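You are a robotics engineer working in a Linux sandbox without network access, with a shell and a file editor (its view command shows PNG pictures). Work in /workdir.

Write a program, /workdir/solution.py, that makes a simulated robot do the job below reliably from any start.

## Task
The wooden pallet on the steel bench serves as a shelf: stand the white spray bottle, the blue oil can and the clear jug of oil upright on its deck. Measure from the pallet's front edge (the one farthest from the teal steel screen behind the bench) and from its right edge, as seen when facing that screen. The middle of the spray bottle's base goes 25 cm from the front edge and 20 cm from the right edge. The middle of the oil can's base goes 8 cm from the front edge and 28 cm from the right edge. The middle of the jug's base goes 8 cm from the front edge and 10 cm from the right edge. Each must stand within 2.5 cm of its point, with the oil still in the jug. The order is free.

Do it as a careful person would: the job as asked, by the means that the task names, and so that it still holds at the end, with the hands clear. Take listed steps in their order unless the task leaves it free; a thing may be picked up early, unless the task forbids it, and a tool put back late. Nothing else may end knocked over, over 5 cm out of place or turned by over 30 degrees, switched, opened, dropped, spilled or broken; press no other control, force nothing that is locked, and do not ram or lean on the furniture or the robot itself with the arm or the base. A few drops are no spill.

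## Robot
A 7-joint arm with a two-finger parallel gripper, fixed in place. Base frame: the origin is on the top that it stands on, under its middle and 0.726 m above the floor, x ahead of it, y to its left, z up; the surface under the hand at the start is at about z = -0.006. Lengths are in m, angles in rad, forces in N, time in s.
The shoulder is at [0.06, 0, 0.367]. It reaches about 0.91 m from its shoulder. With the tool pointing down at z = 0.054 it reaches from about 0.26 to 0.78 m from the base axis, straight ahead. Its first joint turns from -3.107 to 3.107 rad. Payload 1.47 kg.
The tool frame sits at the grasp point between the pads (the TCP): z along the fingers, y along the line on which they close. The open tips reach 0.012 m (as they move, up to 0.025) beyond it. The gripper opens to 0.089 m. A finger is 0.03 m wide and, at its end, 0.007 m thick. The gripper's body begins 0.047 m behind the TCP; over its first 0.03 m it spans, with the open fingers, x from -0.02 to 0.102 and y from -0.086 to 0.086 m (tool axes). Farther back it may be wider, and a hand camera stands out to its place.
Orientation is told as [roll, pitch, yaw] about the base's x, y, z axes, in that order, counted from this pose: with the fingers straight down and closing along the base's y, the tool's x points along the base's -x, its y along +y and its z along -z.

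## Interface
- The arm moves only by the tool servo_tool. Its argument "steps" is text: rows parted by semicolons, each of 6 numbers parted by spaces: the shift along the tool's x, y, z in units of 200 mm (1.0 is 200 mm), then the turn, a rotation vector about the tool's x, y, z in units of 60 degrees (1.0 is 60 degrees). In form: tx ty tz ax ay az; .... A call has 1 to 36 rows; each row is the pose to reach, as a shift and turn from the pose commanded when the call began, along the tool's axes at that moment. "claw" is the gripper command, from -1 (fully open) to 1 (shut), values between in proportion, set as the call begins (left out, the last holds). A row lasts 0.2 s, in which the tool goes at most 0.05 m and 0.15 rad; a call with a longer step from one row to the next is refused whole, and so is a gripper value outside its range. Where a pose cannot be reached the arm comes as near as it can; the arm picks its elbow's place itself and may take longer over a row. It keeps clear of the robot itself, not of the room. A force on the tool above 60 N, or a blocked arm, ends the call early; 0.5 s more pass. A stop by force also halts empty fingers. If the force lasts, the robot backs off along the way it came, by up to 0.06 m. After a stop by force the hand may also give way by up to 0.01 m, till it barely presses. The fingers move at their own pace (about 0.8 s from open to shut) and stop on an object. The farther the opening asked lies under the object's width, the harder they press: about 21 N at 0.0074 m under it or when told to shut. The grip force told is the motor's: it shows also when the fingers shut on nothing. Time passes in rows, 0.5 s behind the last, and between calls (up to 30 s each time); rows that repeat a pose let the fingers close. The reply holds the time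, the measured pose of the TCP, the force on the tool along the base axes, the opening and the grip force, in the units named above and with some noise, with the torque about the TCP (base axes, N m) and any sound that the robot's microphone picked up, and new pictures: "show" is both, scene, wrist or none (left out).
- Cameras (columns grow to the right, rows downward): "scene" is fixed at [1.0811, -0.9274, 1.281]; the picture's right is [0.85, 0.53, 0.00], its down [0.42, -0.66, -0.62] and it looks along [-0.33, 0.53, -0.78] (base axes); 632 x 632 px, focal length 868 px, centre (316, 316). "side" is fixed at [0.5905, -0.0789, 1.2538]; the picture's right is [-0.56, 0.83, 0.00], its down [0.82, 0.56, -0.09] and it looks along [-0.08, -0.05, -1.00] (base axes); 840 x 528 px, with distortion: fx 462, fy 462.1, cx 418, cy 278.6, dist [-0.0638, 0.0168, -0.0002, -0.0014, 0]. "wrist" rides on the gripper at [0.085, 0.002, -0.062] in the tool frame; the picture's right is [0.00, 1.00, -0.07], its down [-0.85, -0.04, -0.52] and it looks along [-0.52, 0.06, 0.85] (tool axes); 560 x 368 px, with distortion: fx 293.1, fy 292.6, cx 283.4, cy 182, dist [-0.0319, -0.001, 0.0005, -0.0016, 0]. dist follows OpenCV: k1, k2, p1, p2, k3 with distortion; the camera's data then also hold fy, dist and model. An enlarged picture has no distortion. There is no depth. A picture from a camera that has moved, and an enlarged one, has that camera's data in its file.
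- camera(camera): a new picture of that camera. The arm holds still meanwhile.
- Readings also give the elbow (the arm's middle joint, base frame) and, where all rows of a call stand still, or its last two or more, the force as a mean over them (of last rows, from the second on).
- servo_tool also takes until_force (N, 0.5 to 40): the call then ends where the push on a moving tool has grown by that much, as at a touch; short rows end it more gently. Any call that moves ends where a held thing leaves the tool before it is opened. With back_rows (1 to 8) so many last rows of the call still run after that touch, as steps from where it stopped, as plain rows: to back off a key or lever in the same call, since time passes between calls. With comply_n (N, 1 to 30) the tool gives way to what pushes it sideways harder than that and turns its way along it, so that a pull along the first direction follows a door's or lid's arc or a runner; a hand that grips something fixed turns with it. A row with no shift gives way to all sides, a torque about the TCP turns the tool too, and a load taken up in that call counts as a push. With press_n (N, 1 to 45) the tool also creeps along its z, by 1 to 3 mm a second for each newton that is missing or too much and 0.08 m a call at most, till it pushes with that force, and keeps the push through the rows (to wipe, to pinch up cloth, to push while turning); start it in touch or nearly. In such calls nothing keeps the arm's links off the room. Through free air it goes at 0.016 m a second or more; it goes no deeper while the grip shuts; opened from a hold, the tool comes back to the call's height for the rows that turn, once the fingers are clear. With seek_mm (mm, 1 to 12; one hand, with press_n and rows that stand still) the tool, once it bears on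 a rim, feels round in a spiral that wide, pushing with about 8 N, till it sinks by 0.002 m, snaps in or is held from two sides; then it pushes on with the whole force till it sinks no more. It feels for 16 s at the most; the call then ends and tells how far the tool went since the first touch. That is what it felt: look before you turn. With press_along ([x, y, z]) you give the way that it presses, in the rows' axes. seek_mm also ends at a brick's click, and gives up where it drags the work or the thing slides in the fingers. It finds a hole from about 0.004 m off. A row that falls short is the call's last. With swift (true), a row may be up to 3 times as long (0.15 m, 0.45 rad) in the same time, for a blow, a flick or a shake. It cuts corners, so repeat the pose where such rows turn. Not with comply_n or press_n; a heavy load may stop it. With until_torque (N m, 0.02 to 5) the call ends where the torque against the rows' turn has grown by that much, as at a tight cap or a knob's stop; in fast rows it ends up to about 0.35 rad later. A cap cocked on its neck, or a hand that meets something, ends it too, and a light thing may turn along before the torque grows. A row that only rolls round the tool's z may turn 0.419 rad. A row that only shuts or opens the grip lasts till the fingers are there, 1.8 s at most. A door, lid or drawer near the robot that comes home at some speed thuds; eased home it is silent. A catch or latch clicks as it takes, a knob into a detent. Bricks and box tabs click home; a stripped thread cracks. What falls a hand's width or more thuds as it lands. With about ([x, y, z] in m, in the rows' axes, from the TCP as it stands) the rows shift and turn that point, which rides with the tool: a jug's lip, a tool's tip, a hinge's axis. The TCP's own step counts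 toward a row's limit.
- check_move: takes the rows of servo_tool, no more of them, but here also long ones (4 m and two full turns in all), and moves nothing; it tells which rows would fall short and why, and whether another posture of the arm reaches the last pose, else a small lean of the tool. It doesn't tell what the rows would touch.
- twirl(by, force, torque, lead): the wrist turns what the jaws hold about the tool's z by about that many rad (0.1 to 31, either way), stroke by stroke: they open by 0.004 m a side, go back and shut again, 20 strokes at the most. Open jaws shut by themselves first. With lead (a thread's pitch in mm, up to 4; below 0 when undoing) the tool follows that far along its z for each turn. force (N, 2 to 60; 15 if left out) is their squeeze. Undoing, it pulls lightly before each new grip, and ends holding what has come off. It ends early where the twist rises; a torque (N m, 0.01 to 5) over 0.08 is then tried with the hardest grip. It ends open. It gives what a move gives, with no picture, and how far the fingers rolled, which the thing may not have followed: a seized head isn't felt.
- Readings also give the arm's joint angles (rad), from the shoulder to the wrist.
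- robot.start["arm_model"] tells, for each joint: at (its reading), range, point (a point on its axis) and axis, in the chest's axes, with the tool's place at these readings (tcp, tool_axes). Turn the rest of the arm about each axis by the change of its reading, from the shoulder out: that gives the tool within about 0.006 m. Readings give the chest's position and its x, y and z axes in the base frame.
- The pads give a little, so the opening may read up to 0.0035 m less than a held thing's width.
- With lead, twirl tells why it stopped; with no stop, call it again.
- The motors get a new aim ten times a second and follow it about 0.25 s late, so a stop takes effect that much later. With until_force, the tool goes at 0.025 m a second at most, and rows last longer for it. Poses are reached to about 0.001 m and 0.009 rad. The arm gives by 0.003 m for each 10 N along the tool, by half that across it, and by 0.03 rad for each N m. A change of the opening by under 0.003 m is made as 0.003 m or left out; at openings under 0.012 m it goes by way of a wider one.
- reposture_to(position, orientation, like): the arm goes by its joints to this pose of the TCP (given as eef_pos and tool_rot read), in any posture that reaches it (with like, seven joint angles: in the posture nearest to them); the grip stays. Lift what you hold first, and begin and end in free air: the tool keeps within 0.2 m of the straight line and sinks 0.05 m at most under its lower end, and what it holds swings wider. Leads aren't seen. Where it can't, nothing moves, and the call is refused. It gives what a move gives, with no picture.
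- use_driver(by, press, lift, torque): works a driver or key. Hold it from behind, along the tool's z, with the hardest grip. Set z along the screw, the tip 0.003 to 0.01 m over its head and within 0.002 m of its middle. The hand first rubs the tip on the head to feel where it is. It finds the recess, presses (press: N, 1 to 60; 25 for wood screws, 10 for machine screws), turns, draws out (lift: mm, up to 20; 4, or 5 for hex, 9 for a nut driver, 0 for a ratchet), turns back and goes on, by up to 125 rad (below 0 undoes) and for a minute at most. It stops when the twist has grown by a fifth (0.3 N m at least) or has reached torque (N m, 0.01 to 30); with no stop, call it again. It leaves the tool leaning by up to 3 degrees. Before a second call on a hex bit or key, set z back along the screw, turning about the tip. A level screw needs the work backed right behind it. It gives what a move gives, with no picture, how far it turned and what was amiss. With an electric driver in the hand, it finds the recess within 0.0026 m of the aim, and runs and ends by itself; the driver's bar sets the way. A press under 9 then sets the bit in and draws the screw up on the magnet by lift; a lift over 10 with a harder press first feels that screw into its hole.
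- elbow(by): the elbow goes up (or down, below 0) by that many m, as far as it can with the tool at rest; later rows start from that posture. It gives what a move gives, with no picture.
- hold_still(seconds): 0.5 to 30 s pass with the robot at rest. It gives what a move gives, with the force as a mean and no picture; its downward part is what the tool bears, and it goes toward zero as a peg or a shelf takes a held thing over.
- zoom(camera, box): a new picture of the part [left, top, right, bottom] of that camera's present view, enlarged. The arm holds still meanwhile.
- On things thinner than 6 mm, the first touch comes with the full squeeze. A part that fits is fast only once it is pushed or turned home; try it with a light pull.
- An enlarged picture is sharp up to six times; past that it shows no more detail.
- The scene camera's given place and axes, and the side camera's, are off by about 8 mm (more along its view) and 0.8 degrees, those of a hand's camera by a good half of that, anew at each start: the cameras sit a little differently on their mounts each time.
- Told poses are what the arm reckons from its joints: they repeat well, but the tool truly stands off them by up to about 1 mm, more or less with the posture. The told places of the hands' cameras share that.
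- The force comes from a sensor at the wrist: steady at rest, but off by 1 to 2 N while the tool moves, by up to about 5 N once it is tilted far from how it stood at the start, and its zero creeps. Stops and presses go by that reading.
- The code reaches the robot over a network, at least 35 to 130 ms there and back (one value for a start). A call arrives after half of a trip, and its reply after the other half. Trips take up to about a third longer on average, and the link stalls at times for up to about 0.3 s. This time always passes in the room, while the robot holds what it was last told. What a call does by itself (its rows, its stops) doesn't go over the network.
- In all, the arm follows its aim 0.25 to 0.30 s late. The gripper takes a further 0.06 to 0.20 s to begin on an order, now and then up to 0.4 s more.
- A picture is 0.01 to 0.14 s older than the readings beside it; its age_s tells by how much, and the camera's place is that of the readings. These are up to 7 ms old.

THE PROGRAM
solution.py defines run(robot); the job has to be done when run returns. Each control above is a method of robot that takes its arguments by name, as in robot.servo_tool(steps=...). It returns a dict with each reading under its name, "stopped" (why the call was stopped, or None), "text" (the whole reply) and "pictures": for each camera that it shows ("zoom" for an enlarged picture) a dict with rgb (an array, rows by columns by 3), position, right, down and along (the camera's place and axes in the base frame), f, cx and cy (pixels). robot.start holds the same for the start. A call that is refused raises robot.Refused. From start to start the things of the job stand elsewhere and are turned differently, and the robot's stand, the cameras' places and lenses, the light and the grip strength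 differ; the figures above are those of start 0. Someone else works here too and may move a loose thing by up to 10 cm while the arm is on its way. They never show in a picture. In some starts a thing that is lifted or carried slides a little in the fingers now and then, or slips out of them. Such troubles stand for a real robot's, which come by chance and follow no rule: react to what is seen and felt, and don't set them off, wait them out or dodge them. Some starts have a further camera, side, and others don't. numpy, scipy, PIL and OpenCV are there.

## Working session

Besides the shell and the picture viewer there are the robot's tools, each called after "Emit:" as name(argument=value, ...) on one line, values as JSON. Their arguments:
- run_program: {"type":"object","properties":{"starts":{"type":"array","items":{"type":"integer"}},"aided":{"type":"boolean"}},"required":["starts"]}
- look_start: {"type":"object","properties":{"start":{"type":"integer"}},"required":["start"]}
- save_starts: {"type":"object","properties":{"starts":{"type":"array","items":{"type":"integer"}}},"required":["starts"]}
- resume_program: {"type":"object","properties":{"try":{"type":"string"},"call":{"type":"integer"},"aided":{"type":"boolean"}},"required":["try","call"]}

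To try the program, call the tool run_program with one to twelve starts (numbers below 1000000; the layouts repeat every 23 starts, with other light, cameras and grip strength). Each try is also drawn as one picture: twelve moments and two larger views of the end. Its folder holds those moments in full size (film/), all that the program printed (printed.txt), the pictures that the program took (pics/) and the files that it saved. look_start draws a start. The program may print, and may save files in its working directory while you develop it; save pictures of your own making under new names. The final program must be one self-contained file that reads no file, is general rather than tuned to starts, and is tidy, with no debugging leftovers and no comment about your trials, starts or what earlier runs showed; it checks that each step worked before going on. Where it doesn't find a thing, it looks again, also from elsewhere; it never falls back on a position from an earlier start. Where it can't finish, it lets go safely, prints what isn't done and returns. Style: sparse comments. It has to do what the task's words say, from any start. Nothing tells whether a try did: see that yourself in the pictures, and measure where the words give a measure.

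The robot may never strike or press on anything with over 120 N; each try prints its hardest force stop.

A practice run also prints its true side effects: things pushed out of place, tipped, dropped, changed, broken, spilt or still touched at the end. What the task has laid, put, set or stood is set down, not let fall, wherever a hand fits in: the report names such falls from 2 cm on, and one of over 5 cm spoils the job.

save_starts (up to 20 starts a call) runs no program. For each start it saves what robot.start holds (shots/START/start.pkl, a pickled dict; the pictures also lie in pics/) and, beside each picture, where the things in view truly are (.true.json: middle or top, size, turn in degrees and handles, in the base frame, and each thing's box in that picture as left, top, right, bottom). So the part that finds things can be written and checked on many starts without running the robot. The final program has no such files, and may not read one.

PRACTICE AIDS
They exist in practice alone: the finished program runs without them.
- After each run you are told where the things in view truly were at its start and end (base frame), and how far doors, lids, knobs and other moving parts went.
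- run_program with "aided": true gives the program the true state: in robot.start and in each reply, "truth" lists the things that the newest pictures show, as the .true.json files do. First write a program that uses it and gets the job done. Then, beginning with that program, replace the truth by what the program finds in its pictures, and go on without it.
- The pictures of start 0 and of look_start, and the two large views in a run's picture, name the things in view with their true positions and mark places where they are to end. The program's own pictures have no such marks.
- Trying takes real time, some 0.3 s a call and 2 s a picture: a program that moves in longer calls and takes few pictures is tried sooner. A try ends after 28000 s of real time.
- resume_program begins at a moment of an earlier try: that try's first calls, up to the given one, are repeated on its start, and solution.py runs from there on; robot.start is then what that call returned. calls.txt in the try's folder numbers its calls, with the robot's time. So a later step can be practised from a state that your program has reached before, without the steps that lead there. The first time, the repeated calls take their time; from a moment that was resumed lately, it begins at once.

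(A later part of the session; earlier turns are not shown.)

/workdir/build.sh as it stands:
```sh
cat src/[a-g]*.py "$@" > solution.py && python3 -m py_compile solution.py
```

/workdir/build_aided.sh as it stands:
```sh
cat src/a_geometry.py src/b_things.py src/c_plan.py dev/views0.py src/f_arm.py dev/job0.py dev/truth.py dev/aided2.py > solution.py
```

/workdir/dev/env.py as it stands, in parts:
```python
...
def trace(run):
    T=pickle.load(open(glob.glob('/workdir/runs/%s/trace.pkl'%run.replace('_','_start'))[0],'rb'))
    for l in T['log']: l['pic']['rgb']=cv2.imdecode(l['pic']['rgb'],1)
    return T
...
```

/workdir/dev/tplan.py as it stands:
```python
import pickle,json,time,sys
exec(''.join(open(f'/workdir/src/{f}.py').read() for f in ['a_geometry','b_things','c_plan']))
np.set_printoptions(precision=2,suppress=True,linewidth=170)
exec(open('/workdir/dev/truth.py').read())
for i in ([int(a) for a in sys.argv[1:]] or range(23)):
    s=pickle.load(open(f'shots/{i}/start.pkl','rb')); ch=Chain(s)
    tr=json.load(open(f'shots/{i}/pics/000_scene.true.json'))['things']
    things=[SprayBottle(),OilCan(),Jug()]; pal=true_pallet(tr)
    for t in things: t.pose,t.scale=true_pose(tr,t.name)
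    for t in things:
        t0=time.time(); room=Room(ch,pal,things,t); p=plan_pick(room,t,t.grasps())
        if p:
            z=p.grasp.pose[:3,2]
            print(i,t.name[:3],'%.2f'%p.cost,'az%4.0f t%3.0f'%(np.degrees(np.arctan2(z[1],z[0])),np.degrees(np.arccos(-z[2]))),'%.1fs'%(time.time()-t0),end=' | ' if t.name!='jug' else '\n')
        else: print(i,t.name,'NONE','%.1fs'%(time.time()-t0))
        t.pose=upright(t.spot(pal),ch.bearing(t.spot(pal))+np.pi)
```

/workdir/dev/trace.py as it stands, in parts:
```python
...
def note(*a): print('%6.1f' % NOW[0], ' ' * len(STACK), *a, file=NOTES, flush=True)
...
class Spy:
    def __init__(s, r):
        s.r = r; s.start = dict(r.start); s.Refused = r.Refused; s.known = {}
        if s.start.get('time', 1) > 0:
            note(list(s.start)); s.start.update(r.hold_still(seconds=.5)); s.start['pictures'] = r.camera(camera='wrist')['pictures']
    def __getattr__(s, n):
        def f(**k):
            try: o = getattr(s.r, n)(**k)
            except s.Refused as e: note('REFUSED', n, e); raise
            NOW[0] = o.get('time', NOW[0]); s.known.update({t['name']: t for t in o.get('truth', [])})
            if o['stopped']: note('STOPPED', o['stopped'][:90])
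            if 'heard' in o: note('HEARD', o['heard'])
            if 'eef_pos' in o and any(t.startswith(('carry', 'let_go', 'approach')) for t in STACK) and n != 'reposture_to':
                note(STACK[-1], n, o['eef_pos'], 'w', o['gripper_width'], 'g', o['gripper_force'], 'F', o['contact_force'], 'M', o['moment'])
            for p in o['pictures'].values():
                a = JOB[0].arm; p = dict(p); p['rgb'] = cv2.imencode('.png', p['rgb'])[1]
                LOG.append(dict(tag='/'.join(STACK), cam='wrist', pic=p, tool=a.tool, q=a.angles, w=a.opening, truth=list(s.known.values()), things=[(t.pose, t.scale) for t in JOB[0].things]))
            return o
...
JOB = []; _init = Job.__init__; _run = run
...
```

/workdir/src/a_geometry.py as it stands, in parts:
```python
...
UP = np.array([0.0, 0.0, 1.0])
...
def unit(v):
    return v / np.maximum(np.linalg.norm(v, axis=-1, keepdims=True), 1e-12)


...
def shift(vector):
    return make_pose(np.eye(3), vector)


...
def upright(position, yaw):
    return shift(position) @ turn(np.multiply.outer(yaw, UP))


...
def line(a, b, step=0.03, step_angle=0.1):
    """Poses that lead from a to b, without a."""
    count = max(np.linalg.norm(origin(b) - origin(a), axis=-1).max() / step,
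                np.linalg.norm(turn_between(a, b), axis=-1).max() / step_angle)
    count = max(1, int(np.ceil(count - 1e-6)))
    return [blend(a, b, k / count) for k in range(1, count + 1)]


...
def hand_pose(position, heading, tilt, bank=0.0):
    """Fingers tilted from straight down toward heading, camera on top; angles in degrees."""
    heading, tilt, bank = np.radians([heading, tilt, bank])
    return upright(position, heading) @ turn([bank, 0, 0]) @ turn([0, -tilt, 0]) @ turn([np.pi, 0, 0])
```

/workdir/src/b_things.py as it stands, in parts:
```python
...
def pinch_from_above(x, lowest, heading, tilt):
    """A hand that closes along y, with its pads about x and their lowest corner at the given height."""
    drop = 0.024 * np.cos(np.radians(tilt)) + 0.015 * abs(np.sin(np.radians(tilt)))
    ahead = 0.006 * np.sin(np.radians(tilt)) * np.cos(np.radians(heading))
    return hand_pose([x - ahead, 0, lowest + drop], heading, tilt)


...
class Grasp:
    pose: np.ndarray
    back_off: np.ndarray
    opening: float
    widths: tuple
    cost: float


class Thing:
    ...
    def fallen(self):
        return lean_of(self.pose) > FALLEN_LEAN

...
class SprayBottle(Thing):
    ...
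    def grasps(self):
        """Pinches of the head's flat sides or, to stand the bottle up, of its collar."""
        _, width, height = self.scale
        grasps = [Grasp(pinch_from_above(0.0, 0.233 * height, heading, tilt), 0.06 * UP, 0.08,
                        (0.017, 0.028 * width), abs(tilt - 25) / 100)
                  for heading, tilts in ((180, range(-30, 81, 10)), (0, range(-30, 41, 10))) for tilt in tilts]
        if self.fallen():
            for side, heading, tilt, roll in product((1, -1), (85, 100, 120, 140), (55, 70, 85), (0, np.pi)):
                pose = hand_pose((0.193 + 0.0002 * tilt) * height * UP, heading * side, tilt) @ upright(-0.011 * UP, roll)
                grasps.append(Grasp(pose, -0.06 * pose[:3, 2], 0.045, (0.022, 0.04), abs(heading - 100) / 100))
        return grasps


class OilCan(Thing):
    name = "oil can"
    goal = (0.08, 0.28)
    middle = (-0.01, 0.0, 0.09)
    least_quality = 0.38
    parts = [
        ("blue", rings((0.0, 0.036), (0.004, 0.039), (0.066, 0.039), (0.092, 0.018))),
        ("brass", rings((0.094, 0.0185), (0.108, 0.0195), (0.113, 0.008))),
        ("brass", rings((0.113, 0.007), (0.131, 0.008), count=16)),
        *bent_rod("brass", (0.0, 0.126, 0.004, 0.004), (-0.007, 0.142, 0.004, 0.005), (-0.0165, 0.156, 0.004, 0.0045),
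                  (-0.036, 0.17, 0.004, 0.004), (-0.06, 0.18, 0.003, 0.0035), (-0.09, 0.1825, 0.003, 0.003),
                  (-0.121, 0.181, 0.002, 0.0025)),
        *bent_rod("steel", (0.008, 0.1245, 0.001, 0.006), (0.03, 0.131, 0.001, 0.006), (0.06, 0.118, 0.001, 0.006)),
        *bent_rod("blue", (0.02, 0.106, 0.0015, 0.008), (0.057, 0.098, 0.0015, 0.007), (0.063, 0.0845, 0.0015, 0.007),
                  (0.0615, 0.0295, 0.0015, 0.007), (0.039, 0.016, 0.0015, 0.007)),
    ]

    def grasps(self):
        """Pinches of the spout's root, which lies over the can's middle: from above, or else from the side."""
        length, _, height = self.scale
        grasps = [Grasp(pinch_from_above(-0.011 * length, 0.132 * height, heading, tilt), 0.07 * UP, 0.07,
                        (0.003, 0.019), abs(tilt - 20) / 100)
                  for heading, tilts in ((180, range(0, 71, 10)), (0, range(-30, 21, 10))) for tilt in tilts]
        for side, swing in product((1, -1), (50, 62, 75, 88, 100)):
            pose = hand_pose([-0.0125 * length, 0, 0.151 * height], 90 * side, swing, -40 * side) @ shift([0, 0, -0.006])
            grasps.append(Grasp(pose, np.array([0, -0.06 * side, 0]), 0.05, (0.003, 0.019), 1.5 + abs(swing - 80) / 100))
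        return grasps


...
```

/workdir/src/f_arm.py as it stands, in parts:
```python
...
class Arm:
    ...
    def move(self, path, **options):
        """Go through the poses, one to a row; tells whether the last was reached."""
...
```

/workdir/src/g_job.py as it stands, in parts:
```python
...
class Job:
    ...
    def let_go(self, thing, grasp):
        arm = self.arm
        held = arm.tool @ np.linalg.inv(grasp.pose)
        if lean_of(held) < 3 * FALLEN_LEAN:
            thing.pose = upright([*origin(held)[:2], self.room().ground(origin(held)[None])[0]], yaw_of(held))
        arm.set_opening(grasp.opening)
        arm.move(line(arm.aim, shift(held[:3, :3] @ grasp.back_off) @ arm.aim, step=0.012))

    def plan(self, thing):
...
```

```bash
cd /workdir && cat > dev/notes.sh <<'E'
grep -v -e 'has_moved.*False' -e '      search' -e ' measure ' -e 'plan_carry.*cost' /workdir/runs/$(echo $1 | sed s/_/_start/)/notes.txt | sed 's/spray bottle/spray/; s/servo_tool/sv/; s/hold_still/hs/; s/oil can/can/; s/  */ /g' | cut -c1-150
E
sh dev/notes.sh 013_713 | grep -v -e 'search can' -e 'search jug' -e approach | head -110
```

```text
 0.0 ['stopped', 'text', 'time', 'eef_pos', 'tool_rot', 'contact_force', 'mean force', 'moment', 'gripper_width', 'gripper_force', 'joint angles', 'el
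 71.5 survey #5 -> 
 71.5 spot_pallet #5 -> [ 0.4 -0.224 0.125] yaw 180.0 q 0.56
 86.8 fit_pallet #8 -> [ 0.411 -0.229 0.124] yaw -179.6 q 1.57
 86.8 search spray #8 -> at [ 1.194 -0.189 -0.006] yaw -43 lean 0 s [1. 1.] q 0.47
 86.8 search spray #8 -> at [ 0.598 -0.086 0.029] yaw -175 lean 91 s [1. 1.] q 1.11
 119.5 search spray #10 -> at [ 0.566 -0.018 -0.006] yaw 91 lean 0 s [0.98 0.99] q 0.29
 119.5 search spray #10 -> at [ 0.598 -0.086 0.023] yaw -174 lean 90 s [1. 1.] q 0.98
 144.2 plan spray #14 -> cost 3.06 [0.002 0.011 0.211] [-0.173 -0.981 -0.087]
 162.0 carry spray hs [0.5769, 0.1236, 0.0355] w 0.0451 g 0.0 F [-0.7, -0.8, 0.4] M [0.02, -0.06, 0.01]
 163.6 carry spray sv [0.5769, 0.1238, 0.0356] w 0.0329 g 28.5 F [-0.3, -0.3, 0.3] M [0.04, 0.0, -0.03]
 175.4 carry spray sv [0.5981, -0.0385, 0.2169] w 0.0324 g 27.9 F [1.3, -0.2, -8.6] M [-0.08, 0.07, 0.21]
 176.4 carry spray hs [0.5978, -0.0381, 0.2164] w 0.0324 g 27.8 F [1.3, 0.1, -8.9] M [-0.06, 0.07, 0.22]
 178.0 STOPPED stopped in row 5: the force on the tool changed by as much as was asked; the commanded pos
 178.0 touch_down sv [0.5983, -0.0375, 0.2063] w 0.0324 g 27.8 F [1.4, 0.0, -5.6] M [-0.04, 0.14, 0.26]
 179.1 touch_down hs [0.5983, -0.0375, 0.2063] w 0.0324 g 28.1 F [1.2, -0.2, -5.6] M [-0.06, 0.14, 0.24]
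 180.6 let_go spray sv [0.5984, -0.0372, 0.2061] w 0.0449 g 0.0 F [1.6, 0.3, -2.4] M [0.11, 0.05, 0.18]
 182.2 let_go spray sv [0.6002, -0.0975, 0.2102] w 0.0449 g 0.0 F [1.3, 0.2, -7.1] M [0.03, -0.05, 0.26]
 188.2 HEARD thud
 192.2 search spray #19 -> at [ 0.548 -0.034 -0.006] yaw -169 lean 0 s [0.99 1.01] q 0.64
 192.2 search spray #19 -> at [ 0.546 -0.035 -0.007] yaw -169 lean 1 s [1. 1.] q 0.69
 202.6 search spray #21 -> at [ 0.547 -0.034 -0.006] yaw -168 lean 0 s [1. 0.99] q 1.05
 202.6 search spray #21 -> at [ 0.546 -0.034 -0.004] yaw -169 lean 0 s [0.99 1.01] q 1.00
 202.6 plan spray #21 -> cost 0.29 [0.002 0. 0.26 ] [-0.342 0. -0.94 ]
 223.2 carry spray hs [0.5452, -0.0341, 0.2547] w 0.0799 g 0.1 F [-0.2, 0.1, -0.6] M [-0.05, -0.04, 0.02]
 225.0 carry spray sv [0.5452, -0.0342, 0.2547] w 0.024 g 27.9 F [-1.2, -0.7, 0.3] M [-0.11, 0.13, 0.03]
 227.8 STOPPED stopped in row 12: the held thing left the tool; the commanded pose is now the measured on
 227.8 HEARD thud
 227.8 carry spray sv [0.5777, -0.2519, 0.4151] w 0.0 g 21.4 F [-0.4, 0.3, -0.1] M [-0.08, -0.07, 0.01]
 228.8 carry spray hs [0.5776, -0.2519, 0.415] w 0.0 g 21.1 F [-0.4, 0.1, -0.4] M [-0.05, -0.06, 0.03]
 228.8 carry spray RAISED Setback('it left the hand')
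 230.8 let_go spray sv [0.5776, -0.2519, 0.4149] w 0.0797 g 0.1 F [-0.5, 0.0, -0.5] M [-0.03, -0.09, 0.02]
 232.4 let_go spray sv [0.5774, -0.2525, 0.4751] w 0.0797 g 0.1 F [-0.4, 0.2, -0.6] M [-0.06, -0.09, 0.0]
 238.8 search spray #26 -> at [ 0.485 -0.016 -0.006] yaw -179 lean 0 s [1.02 0.95] q 0.70
 238.8 search spray #26 -> at [ 0.501 -0.044 -0.014] yaw 174 lean 20 s [1. 0.99] q 1.21
 245.6 search spray #28 -> at [ 0.506 0.053 -0.006] yaw 120 lean 0 s [1. 1.04] q 0.23
 245.6 search spray #28 -> at [ 0.498 -0.069 0.022] yaw -178 lean 90 s [1. 0.99] q 1.03
 256.9 search spray #30 -> at [ 0.499 -0.047 -0.006] yaw -7 lean 0 s [1.02 0.99] q 0.24
 256.9 search spray #30 -> at [ 0.498 -0.07 0.022] yaw -178 lean 90 s [1. 0.99] q 0.95
 281.9 plan spray #34 -> cost 3.59 [-0.001 0.011 0.211] [ 0.087 -0.992 -0.087]
 300.0 carry spray hs [0.4929, 0.1406, 0.0329] w 0.0449 g 0.1 F [-1.0, 0.1, -1.0] M [-0.07, -0.06, 0.02]
 301.6 carry spray sv [0.4931, 0.1407, 0.0331] w 0.0329 g 28.3 F [-0.1, 0.5, -0.7] M [0.06, -0.09, 0.11]
 313.5 carry spray sv [0.5019, -0.0208, 0.2171] w 0.0329 g 27.7 F [1.3, 0.0, -9.0] M [-0.06, 0.08, 0.22]
 314.6 carry spray hs [0.5019, -0.0207, 0.2171] w 0.0329 g 27.8 F [1.2, 0.4, -8.9] M [-0.06, 0.08, 0.19]
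 316.1 STOPPED stopped in row 5: the force on the tool changed by as much as was asked; the commanded pos
 316.1 touch_down sv [0.503, -0.0208, 0.2048] w 0.0329 g 28.0 F [1.6, 0.5, -6.1] M [0.05, 0.02, 0.22]
 317.2 touch_down hs [0.503, -0.0208, 0.2048] w 0.0329 g 28.4 F [1.7, 0.4, -6.5] M [0.05, -0.01, 0.21]
 318.6 let_go spray sv [0.503, -0.0208, 0.2047] w 0.0451 g 0.1 F [1.3, 0.3, -1.7] M [0.2, 0.1, 0.22]
 320.4 let_go spray sv [0.5088, -0.0805, 0.2095] w 0.0451 g 0.0 F [1.3, 0.2, -1.4] M [0.19, 0.1, 0.23]
 329.9 search spray #39 -> at [ 0.5 0.01 -0.006] yaw -174 lean 0 s [1. 0.99] q 1.07
 329.9 search spray #39 -> at [ 0.5 0.01 -0.005] yaw -174 lean 0 s [1. 0.99] q 1.06
 329.9 plan spray #39 -> cost 0.31 [0.003 0. 0.261] [-0.5 0. -0.866]
 351.2 carry spray hs [0.4972, 0.0096, 0.2559] w 0.0797 g 0.1 F [-0.2, 0.1, -0.7] M [-0.04, -0.04, 0.02]
 353.0 carry spray sv [0.4971, 0.0095, 0.2559] w 0.024 g 27.2 F [-0.7, 0.1, 0.0] M [-0.09, 0.15, 0.01]
 354.7 STOPPED stopped in row 6: the held thing left the tool; the commanded pose is now the measured one
 354.7 carry spray sv [0.5229, -0.1048, 0.2976] w 0.0 g 19.8 F [-0.5, 0.1, -0.7] M [-0.05, -0.11, 0.02]
 355.8 carry spray hs [0.5229, -0.1049, 0.2976] w 0.0 g 20.3 F [-0.2, 0.0, -1.0] M [-0.03, -0.08, 0.02]
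 355.8 carry spray RAISED Setback('it left the hand')
 357.9 let_go spray sv [0.5229, -0.1049, 0.2976] w 0.0799 g 0.1 F [-0.2, 0.1, -1.0] M [-0.05, -0.08, 0.03]
 359.5 let_go spray sv [0.5228, -0.105, 0.3576] w 0.0799 g 0.2 F [-0.2, 0.3, -0.6] M [-0.06, -0.07, 0.0]
 366.2 search spray #44 -> at [ 0.496 0.005 -0.006] yaw -177 lean 0 s [1. 0.99] q 0.99
 366.2 search spray #44 -> at [ 0.495 0.005 -0.007] yaw 3 lean 0 s [1. 0.99] q 0.99
 374.8 search spray #46 -> at [ 0.497 0.006 -0.006] yaw -177 lean 0 s [1. 0.99] q 1.11
 374.8 search spray #46 -> at [ 0.496 0.006 -0.007] yaw -177 lean 0 s [1. 0.99] q 1.11
 400.1 plan spray #50 -> cost 0.80 [0.004 0. 0.261] [-0.643 0. -0.766]
 420.0 carry spray hs [0.4927, 0.0059, 0.255] w 0.0799 g 0.1 F [-0.1, 0.1, -0.9] M [-0.05, -0.07, 0.01]
 421.9 carry spray sv [0.4927, 0.0059, 0.255] w 0.024 g 27.7 F [0.2, -0.3, -0.9] M [-0.03, -0.06, 0.0]
 426.5 STOPPED stopped in row 20: the held thing left the tool; the commanded pose is now the measured on
 426.5 carry spray sv [0.6093, -0.4765, 0.4163] w 0.0 g 22.8 F [-1.1, 0.0, 0.0] M [-0.16, -0.16, 0.0]
 427.5 carry spray hs [0.6093, -0.4764, 0.4163] w 0.0 g 23.0 F [-0.3, -0.2, -0.4] M [-0.11, -0.13, 0.04]
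 427.5 carry spray RAISED Setback('it left the hand')
 429.5 let_go spray sv [0.6088, -0.4766, 0.4167] w 0.0799 g 0.0 F [-0.2, 0.2, -0.7] M [-0.09, -0.07, 0.01]
 431.1 let_go spray sv [0.6088, -0.4767, 0.4762] w 0.0799 g 0.2 F [-0.3, 0.0, -0.9] M [-0.08, -0.1, 0.05]
 437.4 search spray #55 -> at [ 0.59 -0.486 0.124] yaw -1 lean 0 s [0.99 0.98] q 0.24
 437.4 search spray #55 -> at [ 0.595 -0.419 0.138] yaw 175 lean 62 s [1. 0.99] q 0.89
 449.5 search spray #57 -> at [ 0.597 -0.452 0.124] yaw 173 lean 0 s [1.03 1.02] q 0.20
 449.5 search spray #57 -> at [ 0.596 -0.419 0.14 ] yaw 176 lean 63 s [1. 0.99] q 0.82
 475.5 plan spray #61 -> None
 475.5 plan can #61 -> cost 2.35 [-0.013 -0.005 0.142] [ 0.302 0.883 -0.36 ]
 494.3 carry can hs [0.8774, 0.0252, 0.1369] w 0.0499 g 0.1 F [0.2, 0.1, -0.9] M [-0.09, -0.11, 0.02]
 496.1 carry can sv [0.8777, 0.0254, 0.1373] w 0.0108 g 27.5 F [0.1, 0.3, 0.9] M [0.06, -0.11, 0.04]
 500.2 carry can sv [0.6933, -0.2925, 0.2964] w 0.0108 g 28.1 F [0.0, 0.0, -3.5] M [-0.07, -0.12, 0.02]
 501.3 carry can hs [0.6931, -0.2926, 0.2965] w 0.0108 g 27.7 F [-0.2, 0.1, -3.3] M [-0.05, -0.11, 0.04]
 503.6 STOPPED stopped in row 9: the force on the tool changed by as much as was asked; the commanded pos
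 503.6 touch_down sv [0.6935, -0.2924, 0.2674] w 0.0108 g 27.7 F [0.0, -0.5, -0.7] M [-0.08, -0.2, 0.05]
 504.7 touch_down hs [0.6928, -0.2924, 0.2673] w 0.0108 g 28.4 F [0.9, -0.3, -1.2] M [-0.1, -0.28, 0.02]
 506.4 let_go can sv [0.6929, -0.2924, 0.2674] w 0.0499 g 0.0 F [-0.1, 0.0, -0.5] M [-0.09, -0.09, 0.02]
 508.8 let_go can sv [0.6411, -0.2636, 0.2664] w 0.0499 g 0.0 F [-0.3, -0.1, -0.6] M [-0.08, -0.1, 0.06]
 520.3 plan spray #66 -> None
 520.3 plan jug #66 -> cost 1.03 [ 0.005 -0.057 0.118] [ 0.2 0.095 -0.975]
 544.6 carry jug hs [0.2808, 0.1157, 0.1126] w 0.0439 g 0.0 F [-0.4, 0.3, -0.4] M [-0.06, -0.04, 0.04]
 546.4 carry jug sv [0.2808, 0.1158, 0.1123] w 0.006 g 27.8 F [-0.3, 0.3, -0.3] M [0.22, -0.07, 0.04]
 551.0 carry jug sv [0.5526, -0.2685, 0.272] w 0.006 g 27.9 F [0.0, 0.3, -5.1] M [0.09, -0.19, 0.03]
 552.0 carry jug hs [0.5524, -0.2682, 0.2719] w 0.006 g 27.7 F [-0.2, 0.0, -5.0] M [0.15, -0.22, 0.01]
 554.2 STOPPED stopped in row 8: the force on the tool changed by as much as was asked; the commanded pos
 554.2 touch_down sv [0.5534, -0.2688, 0.2463] w 0.006 g 28.1 F [0.2, 0.2, -3.0] M [0.09, -0.21, 0.03]
 555.2 touch_down hs [0.5525, -0.2688, 0.2462] w 0.006 g 27.5 F [0.3, 0.2, -3.6] M [0.07, -0.23, 0.03]
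 556.8 let_go jug sv [0.5527, -0.2688, 0.2462] w 0.0439 g 0.1 F [0.0, 0.4, -0.3] M [-0.06, 0.03, 0.02]
 558.6 let_go jug sv [0.5519, -0.2688, 0.3131] w 0.0439 g 0.0 F [0.0, 0.3, -0.4] M [-0.04, 0.03, 0.03]
 569.2 plan spray #71 -> None
 581.9 search spray #73 -> at [ 0.583 -0.5 0.124] yaw -58 lean 0 s [0.99 1.01] q 0.17
 581.9 search spray #73 -> at [ 0.597 -0.42 0.138] yaw 175 lean 62 s [1. 0.99] q 0.85
 592.6 plan spray #75 -> None
```

View /workdir/runs/013_start713/film.png

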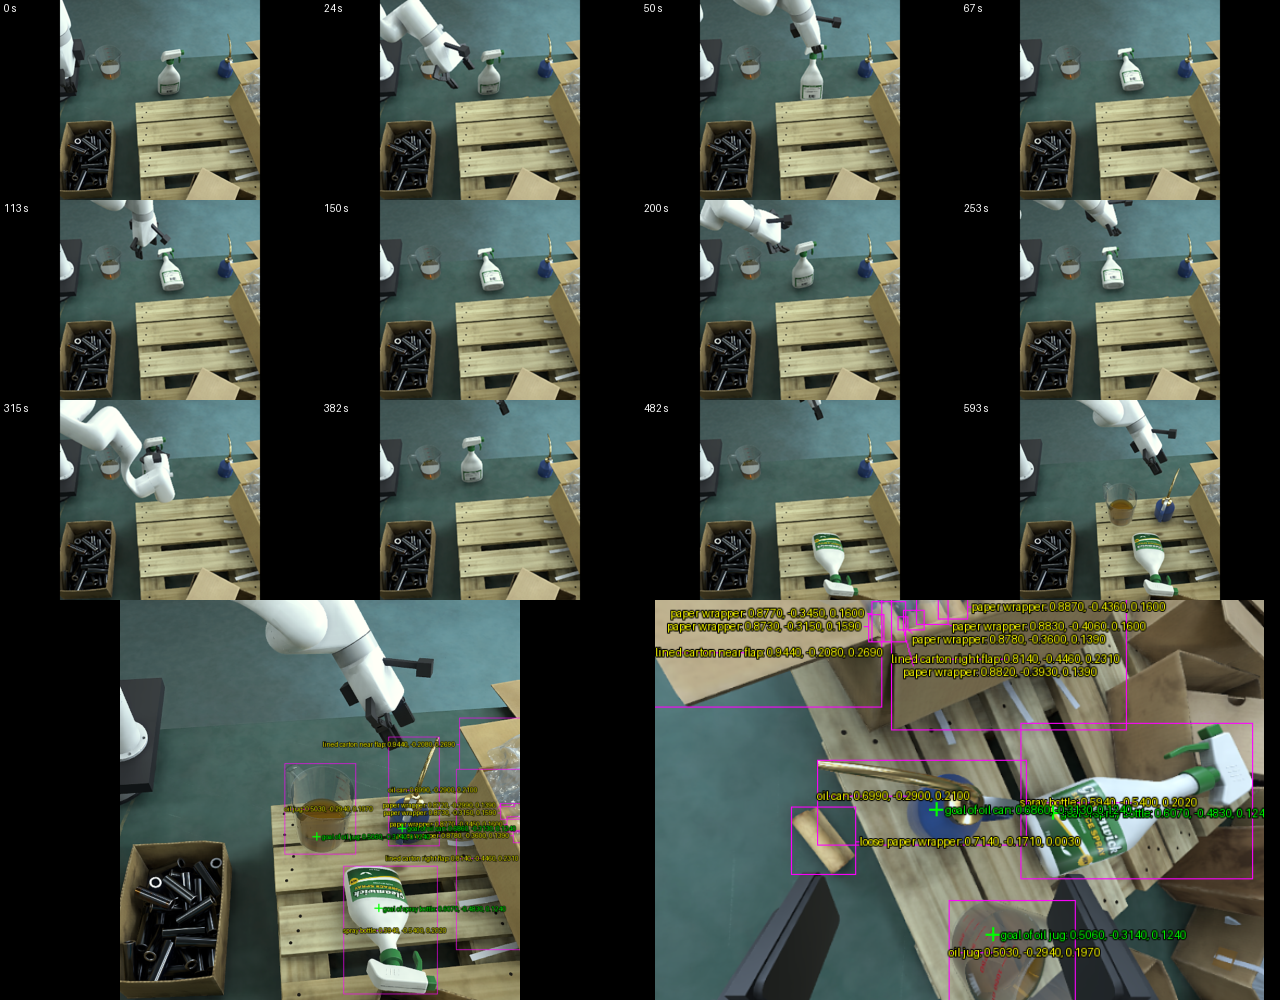

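```bash
cd /workdir && export OMP_NUM_THREADS=1 && python3 - <<'E'
s=open('src/b_things.py').read()
i=s.index('        """Pinches of the head'); j=s.index('class OilCan')
s=s[:i]+'''        """Holds of the collar, behind the trigger and under the head, or else pinches of the head's flat sides."""
        _, width, height = self.scale
        grasps = [Grasp(pinch_from_above(0.0, 0.233 * height, heading, tilt), 0.06 * UP, 0.08,
                        (0.017, 0.028 * width), 3 + abs(tilt - 25) / 100)
                  for heading, tilts in ((180, range(-30, 81, 10)), (0, range(-30, 41, 10))) for tilt in tilts]
        short, rolls = (0.011, (0, np.pi)) if self.fallen() else (0.003, (0,))
        for side, heading, tilt, roll in product((1, -1), (85, 100, 115, 130), (55, 68, 78, 88), rolls):
            pose = hand_pose((0.19 + 0.00017 * tilt) * height * UP, heading * side, tilt) @ upright(-short * UP, roll)
            grasps.append(Grasp(pose, -0.06 * unit(pose[:3, 2] * [1, 1, 0]), 0.045, (0.022, 0.04),
                                abs(heading - 100) / 60 + (88 - tilt) / 30, sink=0.006))
        return grasps


'''+s[j:]
s=s.replace('''    widths: tuple
    cost: float
''','''    widths: tuple
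    cost: float
    sink: float = 0.0  # how far the opened jaws go down, to get out from under an overhang
''')
open('src/b_things.py','w').write(s)
s=open('src/g_job.py').read()
s=s.replace('''        arm.move(line(arm.aim, shift(held[:3, :3] @ grasp.back_off) @ arm.aim, step=0.012))
''','''        free = shift(-grasp.sink * held[:3, 2]) @ arm.aim
        arm.move([free] * 2 + line(free, shift(held[:3, :3] @ grasp.back_off) @ free, step=0.01))
''')
open('src/g_job.py','w').write(s)
s=open('dev/trace.py').read()
s=s.replace("""'M', o['moment'])
""","""'M', o['moment'], *[(t['centre'], t['foot_top_z'][0], t['tilt']) for t in o.get('truth', []) if t['name'].endswith(JOB[0].last.name)])
""").replace("note(list(s.start)); ","")
open('dev/trace.py','w').write(s)
E
sed -i 's/cut -c1-150/cut -c1-170/' dev/notes.sh
sh build.sh dev/trace.py; (python3 dev/tplan.py $(seq 0 11) > /tmp/a.txt 2>&1 & python3 dev/tplan.py $(seq 12 22) > /tmp/b.txt 2>&1; wait); cat /tmp/a.txt /tmp/b.txt | cut -d'|' -f1 | paste - - -
```

```text
0 spr 1.13 az 100 t 88 3.7s 	1 spr 1.42 az -85 t 88 3.0s 	1 jug 1.04 az  25 t 13 2.4s
2 spr 2.46 az -85 t 78 4.2s 	3 spr 1.47 az 100 t 88 4.4s 	4 spr 1.85 az 115 t 78 4.4s 
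5 spr 1.76 az 100 t 88 4.3s 	6 spr 1.87 az 100 t 88 4.5s 	7 spr 1.97 az-100 t 78 4.2s 
8 spr 1.64 az-100 t 78 3.2s 	9 spr 1.20 az-100 t 88 3.6s 	10 spr 1.32 az-100 t 88 4.3s 
11 spr 2.55 az-100 t 78 5.0s 	12 spr 1.06 az 100 t 88 4.2s 	13 spr 1.64 az 100 t 88 2.6s 
14 spr 1.64 az-100 t 78 3.4s 	15 spr 1.31 az 100 t 88 3.9s 	16 spr 1.68 az-100 t 78 4.4s 
17 spr 2.16 az-100 t 78 2.8s 	18 spr 1.77 az 100 t 88 4.4s 	19 spr 0.96 az 100 t 88 3.9s 
20 spr 1.05 az 100 t 88 3.7s 	21 spr 0.98 az 100 t 88 3.2s 	22 spr 2.04 az-100 t 68 3.3s 
```

Emit:
run_program(starts=[713,6], aided=true)

```text
start 713: the program ran to its end; ended at 316 s after 156 calls; force stops 0; side effects: none; picture: runs/014_start713/film.png
truly, at the start (base frame, m): spray bottle middle [0.574, -0.081, 0.129], turned -176.0 degrees; front of the pallet top [0.626, -0.413, 0.124], turned -180.0 degrees; oil can middle [0.883, 0.035, 0.08], turned -93.0 degrees; oil jug middle [0.27, 0.058, 0.067], turned 178.0 degrees; steel sleeve middle [0.22, -0.391, 0.085], turned 139.0 degrees; rusty steel sleeve middle [0.173, -0.404, 0.087], turned 152.0 degrees; steel sleeve middle [0.272, -0.364, 0.069], turned -56.0 degrees; steel sleeve middle [0.253, -0.433, 0.075], turned -159.0 degrees; steel sleeve middle [0.293, -0.346, 0.064], turned -3.0 degrees; steel sleeve middle [0.23, -0.387, 0.062], turned -85.0 degrees; steel sleeve middle [0.189, -0.377, 0.061], turned -57.0 degrees; steel sleeve middle [0.158, -0.374, 0.06], turned -3.0 degrees; steel sleeve middle [0.227, -0.347, 0.045], turned 177.0 degrees; steel sleeve middle [0.278, -0.44, 0.06], turned -78.0 degrees; steel sleeve middle [0.181, -0.321, 0.048], turned 2.0 degrees; steel sleeve middle [0.249, -0.394, 0.044], turned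 -89.0 degrees
truly, at the end (base frame, m): spray bottle middle [0.615, -0.479, 0.259], turned 152.0 degrees; front of the pallet top [0.626, -0.413, 0.124], turned -180.0 degrees; oil can middle [0.707, -0.328, 0.21], turned 126.0 degrees; oil jug middle [0.503, -0.291, 0.197], turned 123.0 degrees; spray bottle trigger middle [0.648, -0.496, 0.349], turned to -0.0 degrees (shut 0.0, open 20.0); lined carton right flap middle [0.814, -0.446, 0.231], turned to 256.0 degrees (shut 0.0, open 256.0); paper wrapper middle [0.873, -0.315, 0.159], its own corners [[0.827, -0.332, 0.161], [0.92, -0.318, 0.161], [0.921, -0.298, 0.154], [0.825, -0.306, 0.154]], 29% lying open; lined carton near flap middle [0.944, -0.208, 0.269], turned to 186.0 degrees (shut 0.0, open 186.0); paper wrapper middle [0.872, -0.299, 0.139], its own corners [[0.918, -0.282, 0.143], [0.824, -0.294, 0.143], [0.825, -0.318, 0.132], [0.92, -0.306, 0.134]], 30% lying open; paper wrapper middle [0.877, -0.345, 0.16], its own corners [[0.924, -0.329, 0.165], [0.829, -0.341, 0.164], [0.83, -0.361, 0.152], [0.925, -0.352, 0.152]], 28% lying open; paper wrapper middle [0.875, -0.333, 0.139], its own corners [[0.829, -0.35, 0.144], [0.923, -0.338, 0.144], [0.922, -0.314, 0.132], [0.826, -0.326, 0.134]], 29% lying open; paper wrapper middle [0.878, -0.36, 0.139], its own corners [[0.925, -0.343, 0.144], [0.83, -0.355, 0.143], [0.832, -0.379, 0.132], [0.927, -0.367, 0.134]], 28% lying open; paper wrapper middle [0.883, -0.406, 0.16], its own corners [[0.836, -0.423, 0.162], [0.929, -0.408, 0.162], [0.93, -0.389, 0.154], [0.834, -0.398, 0.154]], 28% lying open; paper wrapper middle [0.882, -0.393, 0.139], its own corners [[0.835, -0.409, 0.145], [0.93, -0.396, 0.144], [0.928, -0.375, 0.132], [0.833, -0.386,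 0.132]], 29% lying open; paper wrapper middle [0.887, -0.436, 0.16], its own corners [[0.933, -0.419, 0.163], [0.84, -0.432, 0.162], [0.839, -0.452, 0.15], [0.935, -0.444, 0.151]], 29% lying open; loose paper wrapper middle [0.714, -0.171, 0.003], its own corners [[0.759, -0.149, -0.001], [0.665, -0.17, -0.002], [0.672, -0.204, -0.006], [0.766, -0.183, -0.004]], 38% lying open
truly, parts that move: spray bottle trigger turns from 0 (shut) to 20 (open) degrees: -0 at the start, -0 to -0 on the way, -0 at the end; lined carton near flap turns from 0 (shut) to 186 (open) degrees: 186 at the start, 186 to 186 on the way, 186 at the end; lined carton right flap turns from 0 (shut) to 256 (open) degrees: 256 at the start, 256 to 256 on the way, 256 at the end; waste carton right flap turns from 0 (shut) to 174 (open) degrees: 174 at the start, 174 to 174 on the way, 174 at the end
oil can: it left the hand
The spray bottle stands 1 mm from its point.
The oil can stands 1 mm from its point.
The jug stands 6 mm from its point.

start 6: the program ran to its end; ended at 353 s after 164 calls; force stops 0; side effects: none; picture: runs/014_start6/film.png
truly, at the start (base frame, m): spray bottle middle [0.531, 0.063, 0.13], turned 179.0 degrees; front of the pallet top [0.854, -0.343, 0.125], turned -179.0 degrees; oil can middle [0.674, 0.073, 0.085], turned -93.0 degrees; oil jug middle [0.343, -0.072, 0.068], turned 180.0 degrees; flapped carton left flap middle [0.3, -0.395, 0.124], turned to 130.0 degrees (shut 0.0, open 130.0); crumpled plastic bag middle [0.187, -0.395, 0.118]; rusty steel sleeve middle [0.476, -0.301, 0.088], turned 157.0 degrees; flapped carton near flap middle [0.208, -0.241, 0.089], turned to 186.0 degrees (shut 0.0, open 186.0); steel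 sleeve middle [0.523, -0.283, 0.086], turned 143.0 degrees; steel sleeve middle [0.46, -0.272, 0.062], turned 2.0 degrees; steel sleeve middle [0.443, -0.419, 0.058], turned -86.0 degrees; steel sleeve middle [0.457, -0.355, 0.048], turned -85.0 degrees; steel sleeve middle [0.491, -0.272, 0.062], turned -52.0 degrees; steel sleeve middle [0.485, -0.378, 0.055], turned -93.0 degrees; steel sleeve middle [0.503, -0.42, 0.061], turned -105.0 degrees; flapped carton right flap middle [0.085, -0.385, 0.102], turned to 178.0 degrees (shut 0.0, open 178.0)
truly, at the end (base frame, m): spray bottle middle [0.842, -0.407, 0.26], turned -154.0 degrees; front of the pallet top [0.854, -0.343, 0.125], turned -179.0 degrees; oil can middle [0.919, -0.218, 0.215], turned -101.0 degrees; oil jug middle [0.722, -0.248, 0.198], turned -144.0 degrees; spray bottle trigger middle [0.875, -0.391, 0.351], turned to -0.0 degrees (shut 0.0, open 20.0); lined carton right flap middle [1.042, -0.373, 0.233], turned to 256.0 degrees (shut 0.0, open 256.0); paper wrapper middle [1.1, -0.241, 0.161], its own corners [[1.053, -0.259, 0.162], [1.146, -0.243, 0.162], [1.147, -0.223, 0.155], [1.051, -0.233, 0.155]], 29% lying open; lined carton near flap middle [1.169, -0.133, 0.27], turned to 186.0 degrees (shut 0.0, open 186.0); paper wrapper middle [1.104, -0.27, 0.162], its own corners [[1.15, -0.254, 0.166], [1.056, -0.268, 0.166], [1.057, -0.288, 0.153], [1.152, -0.277, 0.153]], 28% lying open; paper wrapper middle [1.106, -0.286, 0.141], its own corners [[1.152, -0.268, 0.145], [1.058, -0.282, 0.145], [1.059, -0.306, 0.134], [1.155, -0.292, 0.135]], 28% lying open; paper wrapper middle [1.111, -0.332, 0.161], its own corners [[1.065, -0.35, 0.163], [1.158, -0.333, 0.163], [1.158, -0.314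, 0.156], [1.062, -0.324, 0.156]], 28% lying open; loose paper wrapper middle [0.939, -0.1, 0.005], its own corners [[0.983, -0.077, 0.0], [0.889, -0.099, -0.001], [0.897, -0.133, -0.004], [0.991, -0.111, -0.002]], 38% lying open; paper wrapper middle [1.11, -0.318, 0.141], its own corners [[1.063, -0.336, 0.147], [1.158, -0.321, 0.146], [1.156, -0.3, 0.133], [1.061, -0.313, 0.134]], 29% lying open; paper wrapper middle [1.115, -0.361, 0.161], its own corners [[1.162, -0.344, 0.165], [1.068, -0.359, 0.164], [1.068, -0.379, 0.151], [1.163, -0.369, 0.153]], 29% lying open; paper wrapper middle [1.117, -0.38, 0.141], its own corners [[1.071, -0.396, 0.146], [1.165, -0.383, 0.146], [1.164, -0.361, 0.133], [1.068, -0.374, 0.134]], 28% lying open; paper wrapper middle [1.201, -0.256, 0.162], its own corners [[1.248, -0.241, 0.168], [1.154, -0.255, 0.167], [1.154, -0.272, 0.151], [1.25, -0.26, 0.154]], 28% lying open
truly, parts that move: flapped carton left flap turns from 0 (shut) to 130 (open) degrees: 130 at the start, 130 to 130 on the way, 130 at the end; flapped carton near flap turns from 0 (shut) to 186 (open) degrees: 186 at the start, 186 to 186 on the way, 186 at the end; flapped carton right flap turns from 0 (shut) to 178 (open) degrees: 178 at the start, 178 to 178 on the way, 178 at the end; spray bottle trigger turns from 0 (shut) to 20 (open) degrees: -0 at the start, -0 to -0 on the way, -0 at the end; lined carton right flap turns from 0 (shut) to 256 (open) degrees: 256 at the start, 256 to 256 on the way, 256 at the end; lined carton near flap turns from 0 (shut) to 186 (open) degrees: 186 at the start, 186 to 186 on the way, 186 at the end
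oil can: the spray bottle isn't where it was
oil can: the spray bottle isn't where it was
The spray bottle stands 1 mm from its point.
The oil can stands 9 mm from its point.
The jug stands 2 mm from its point.
```

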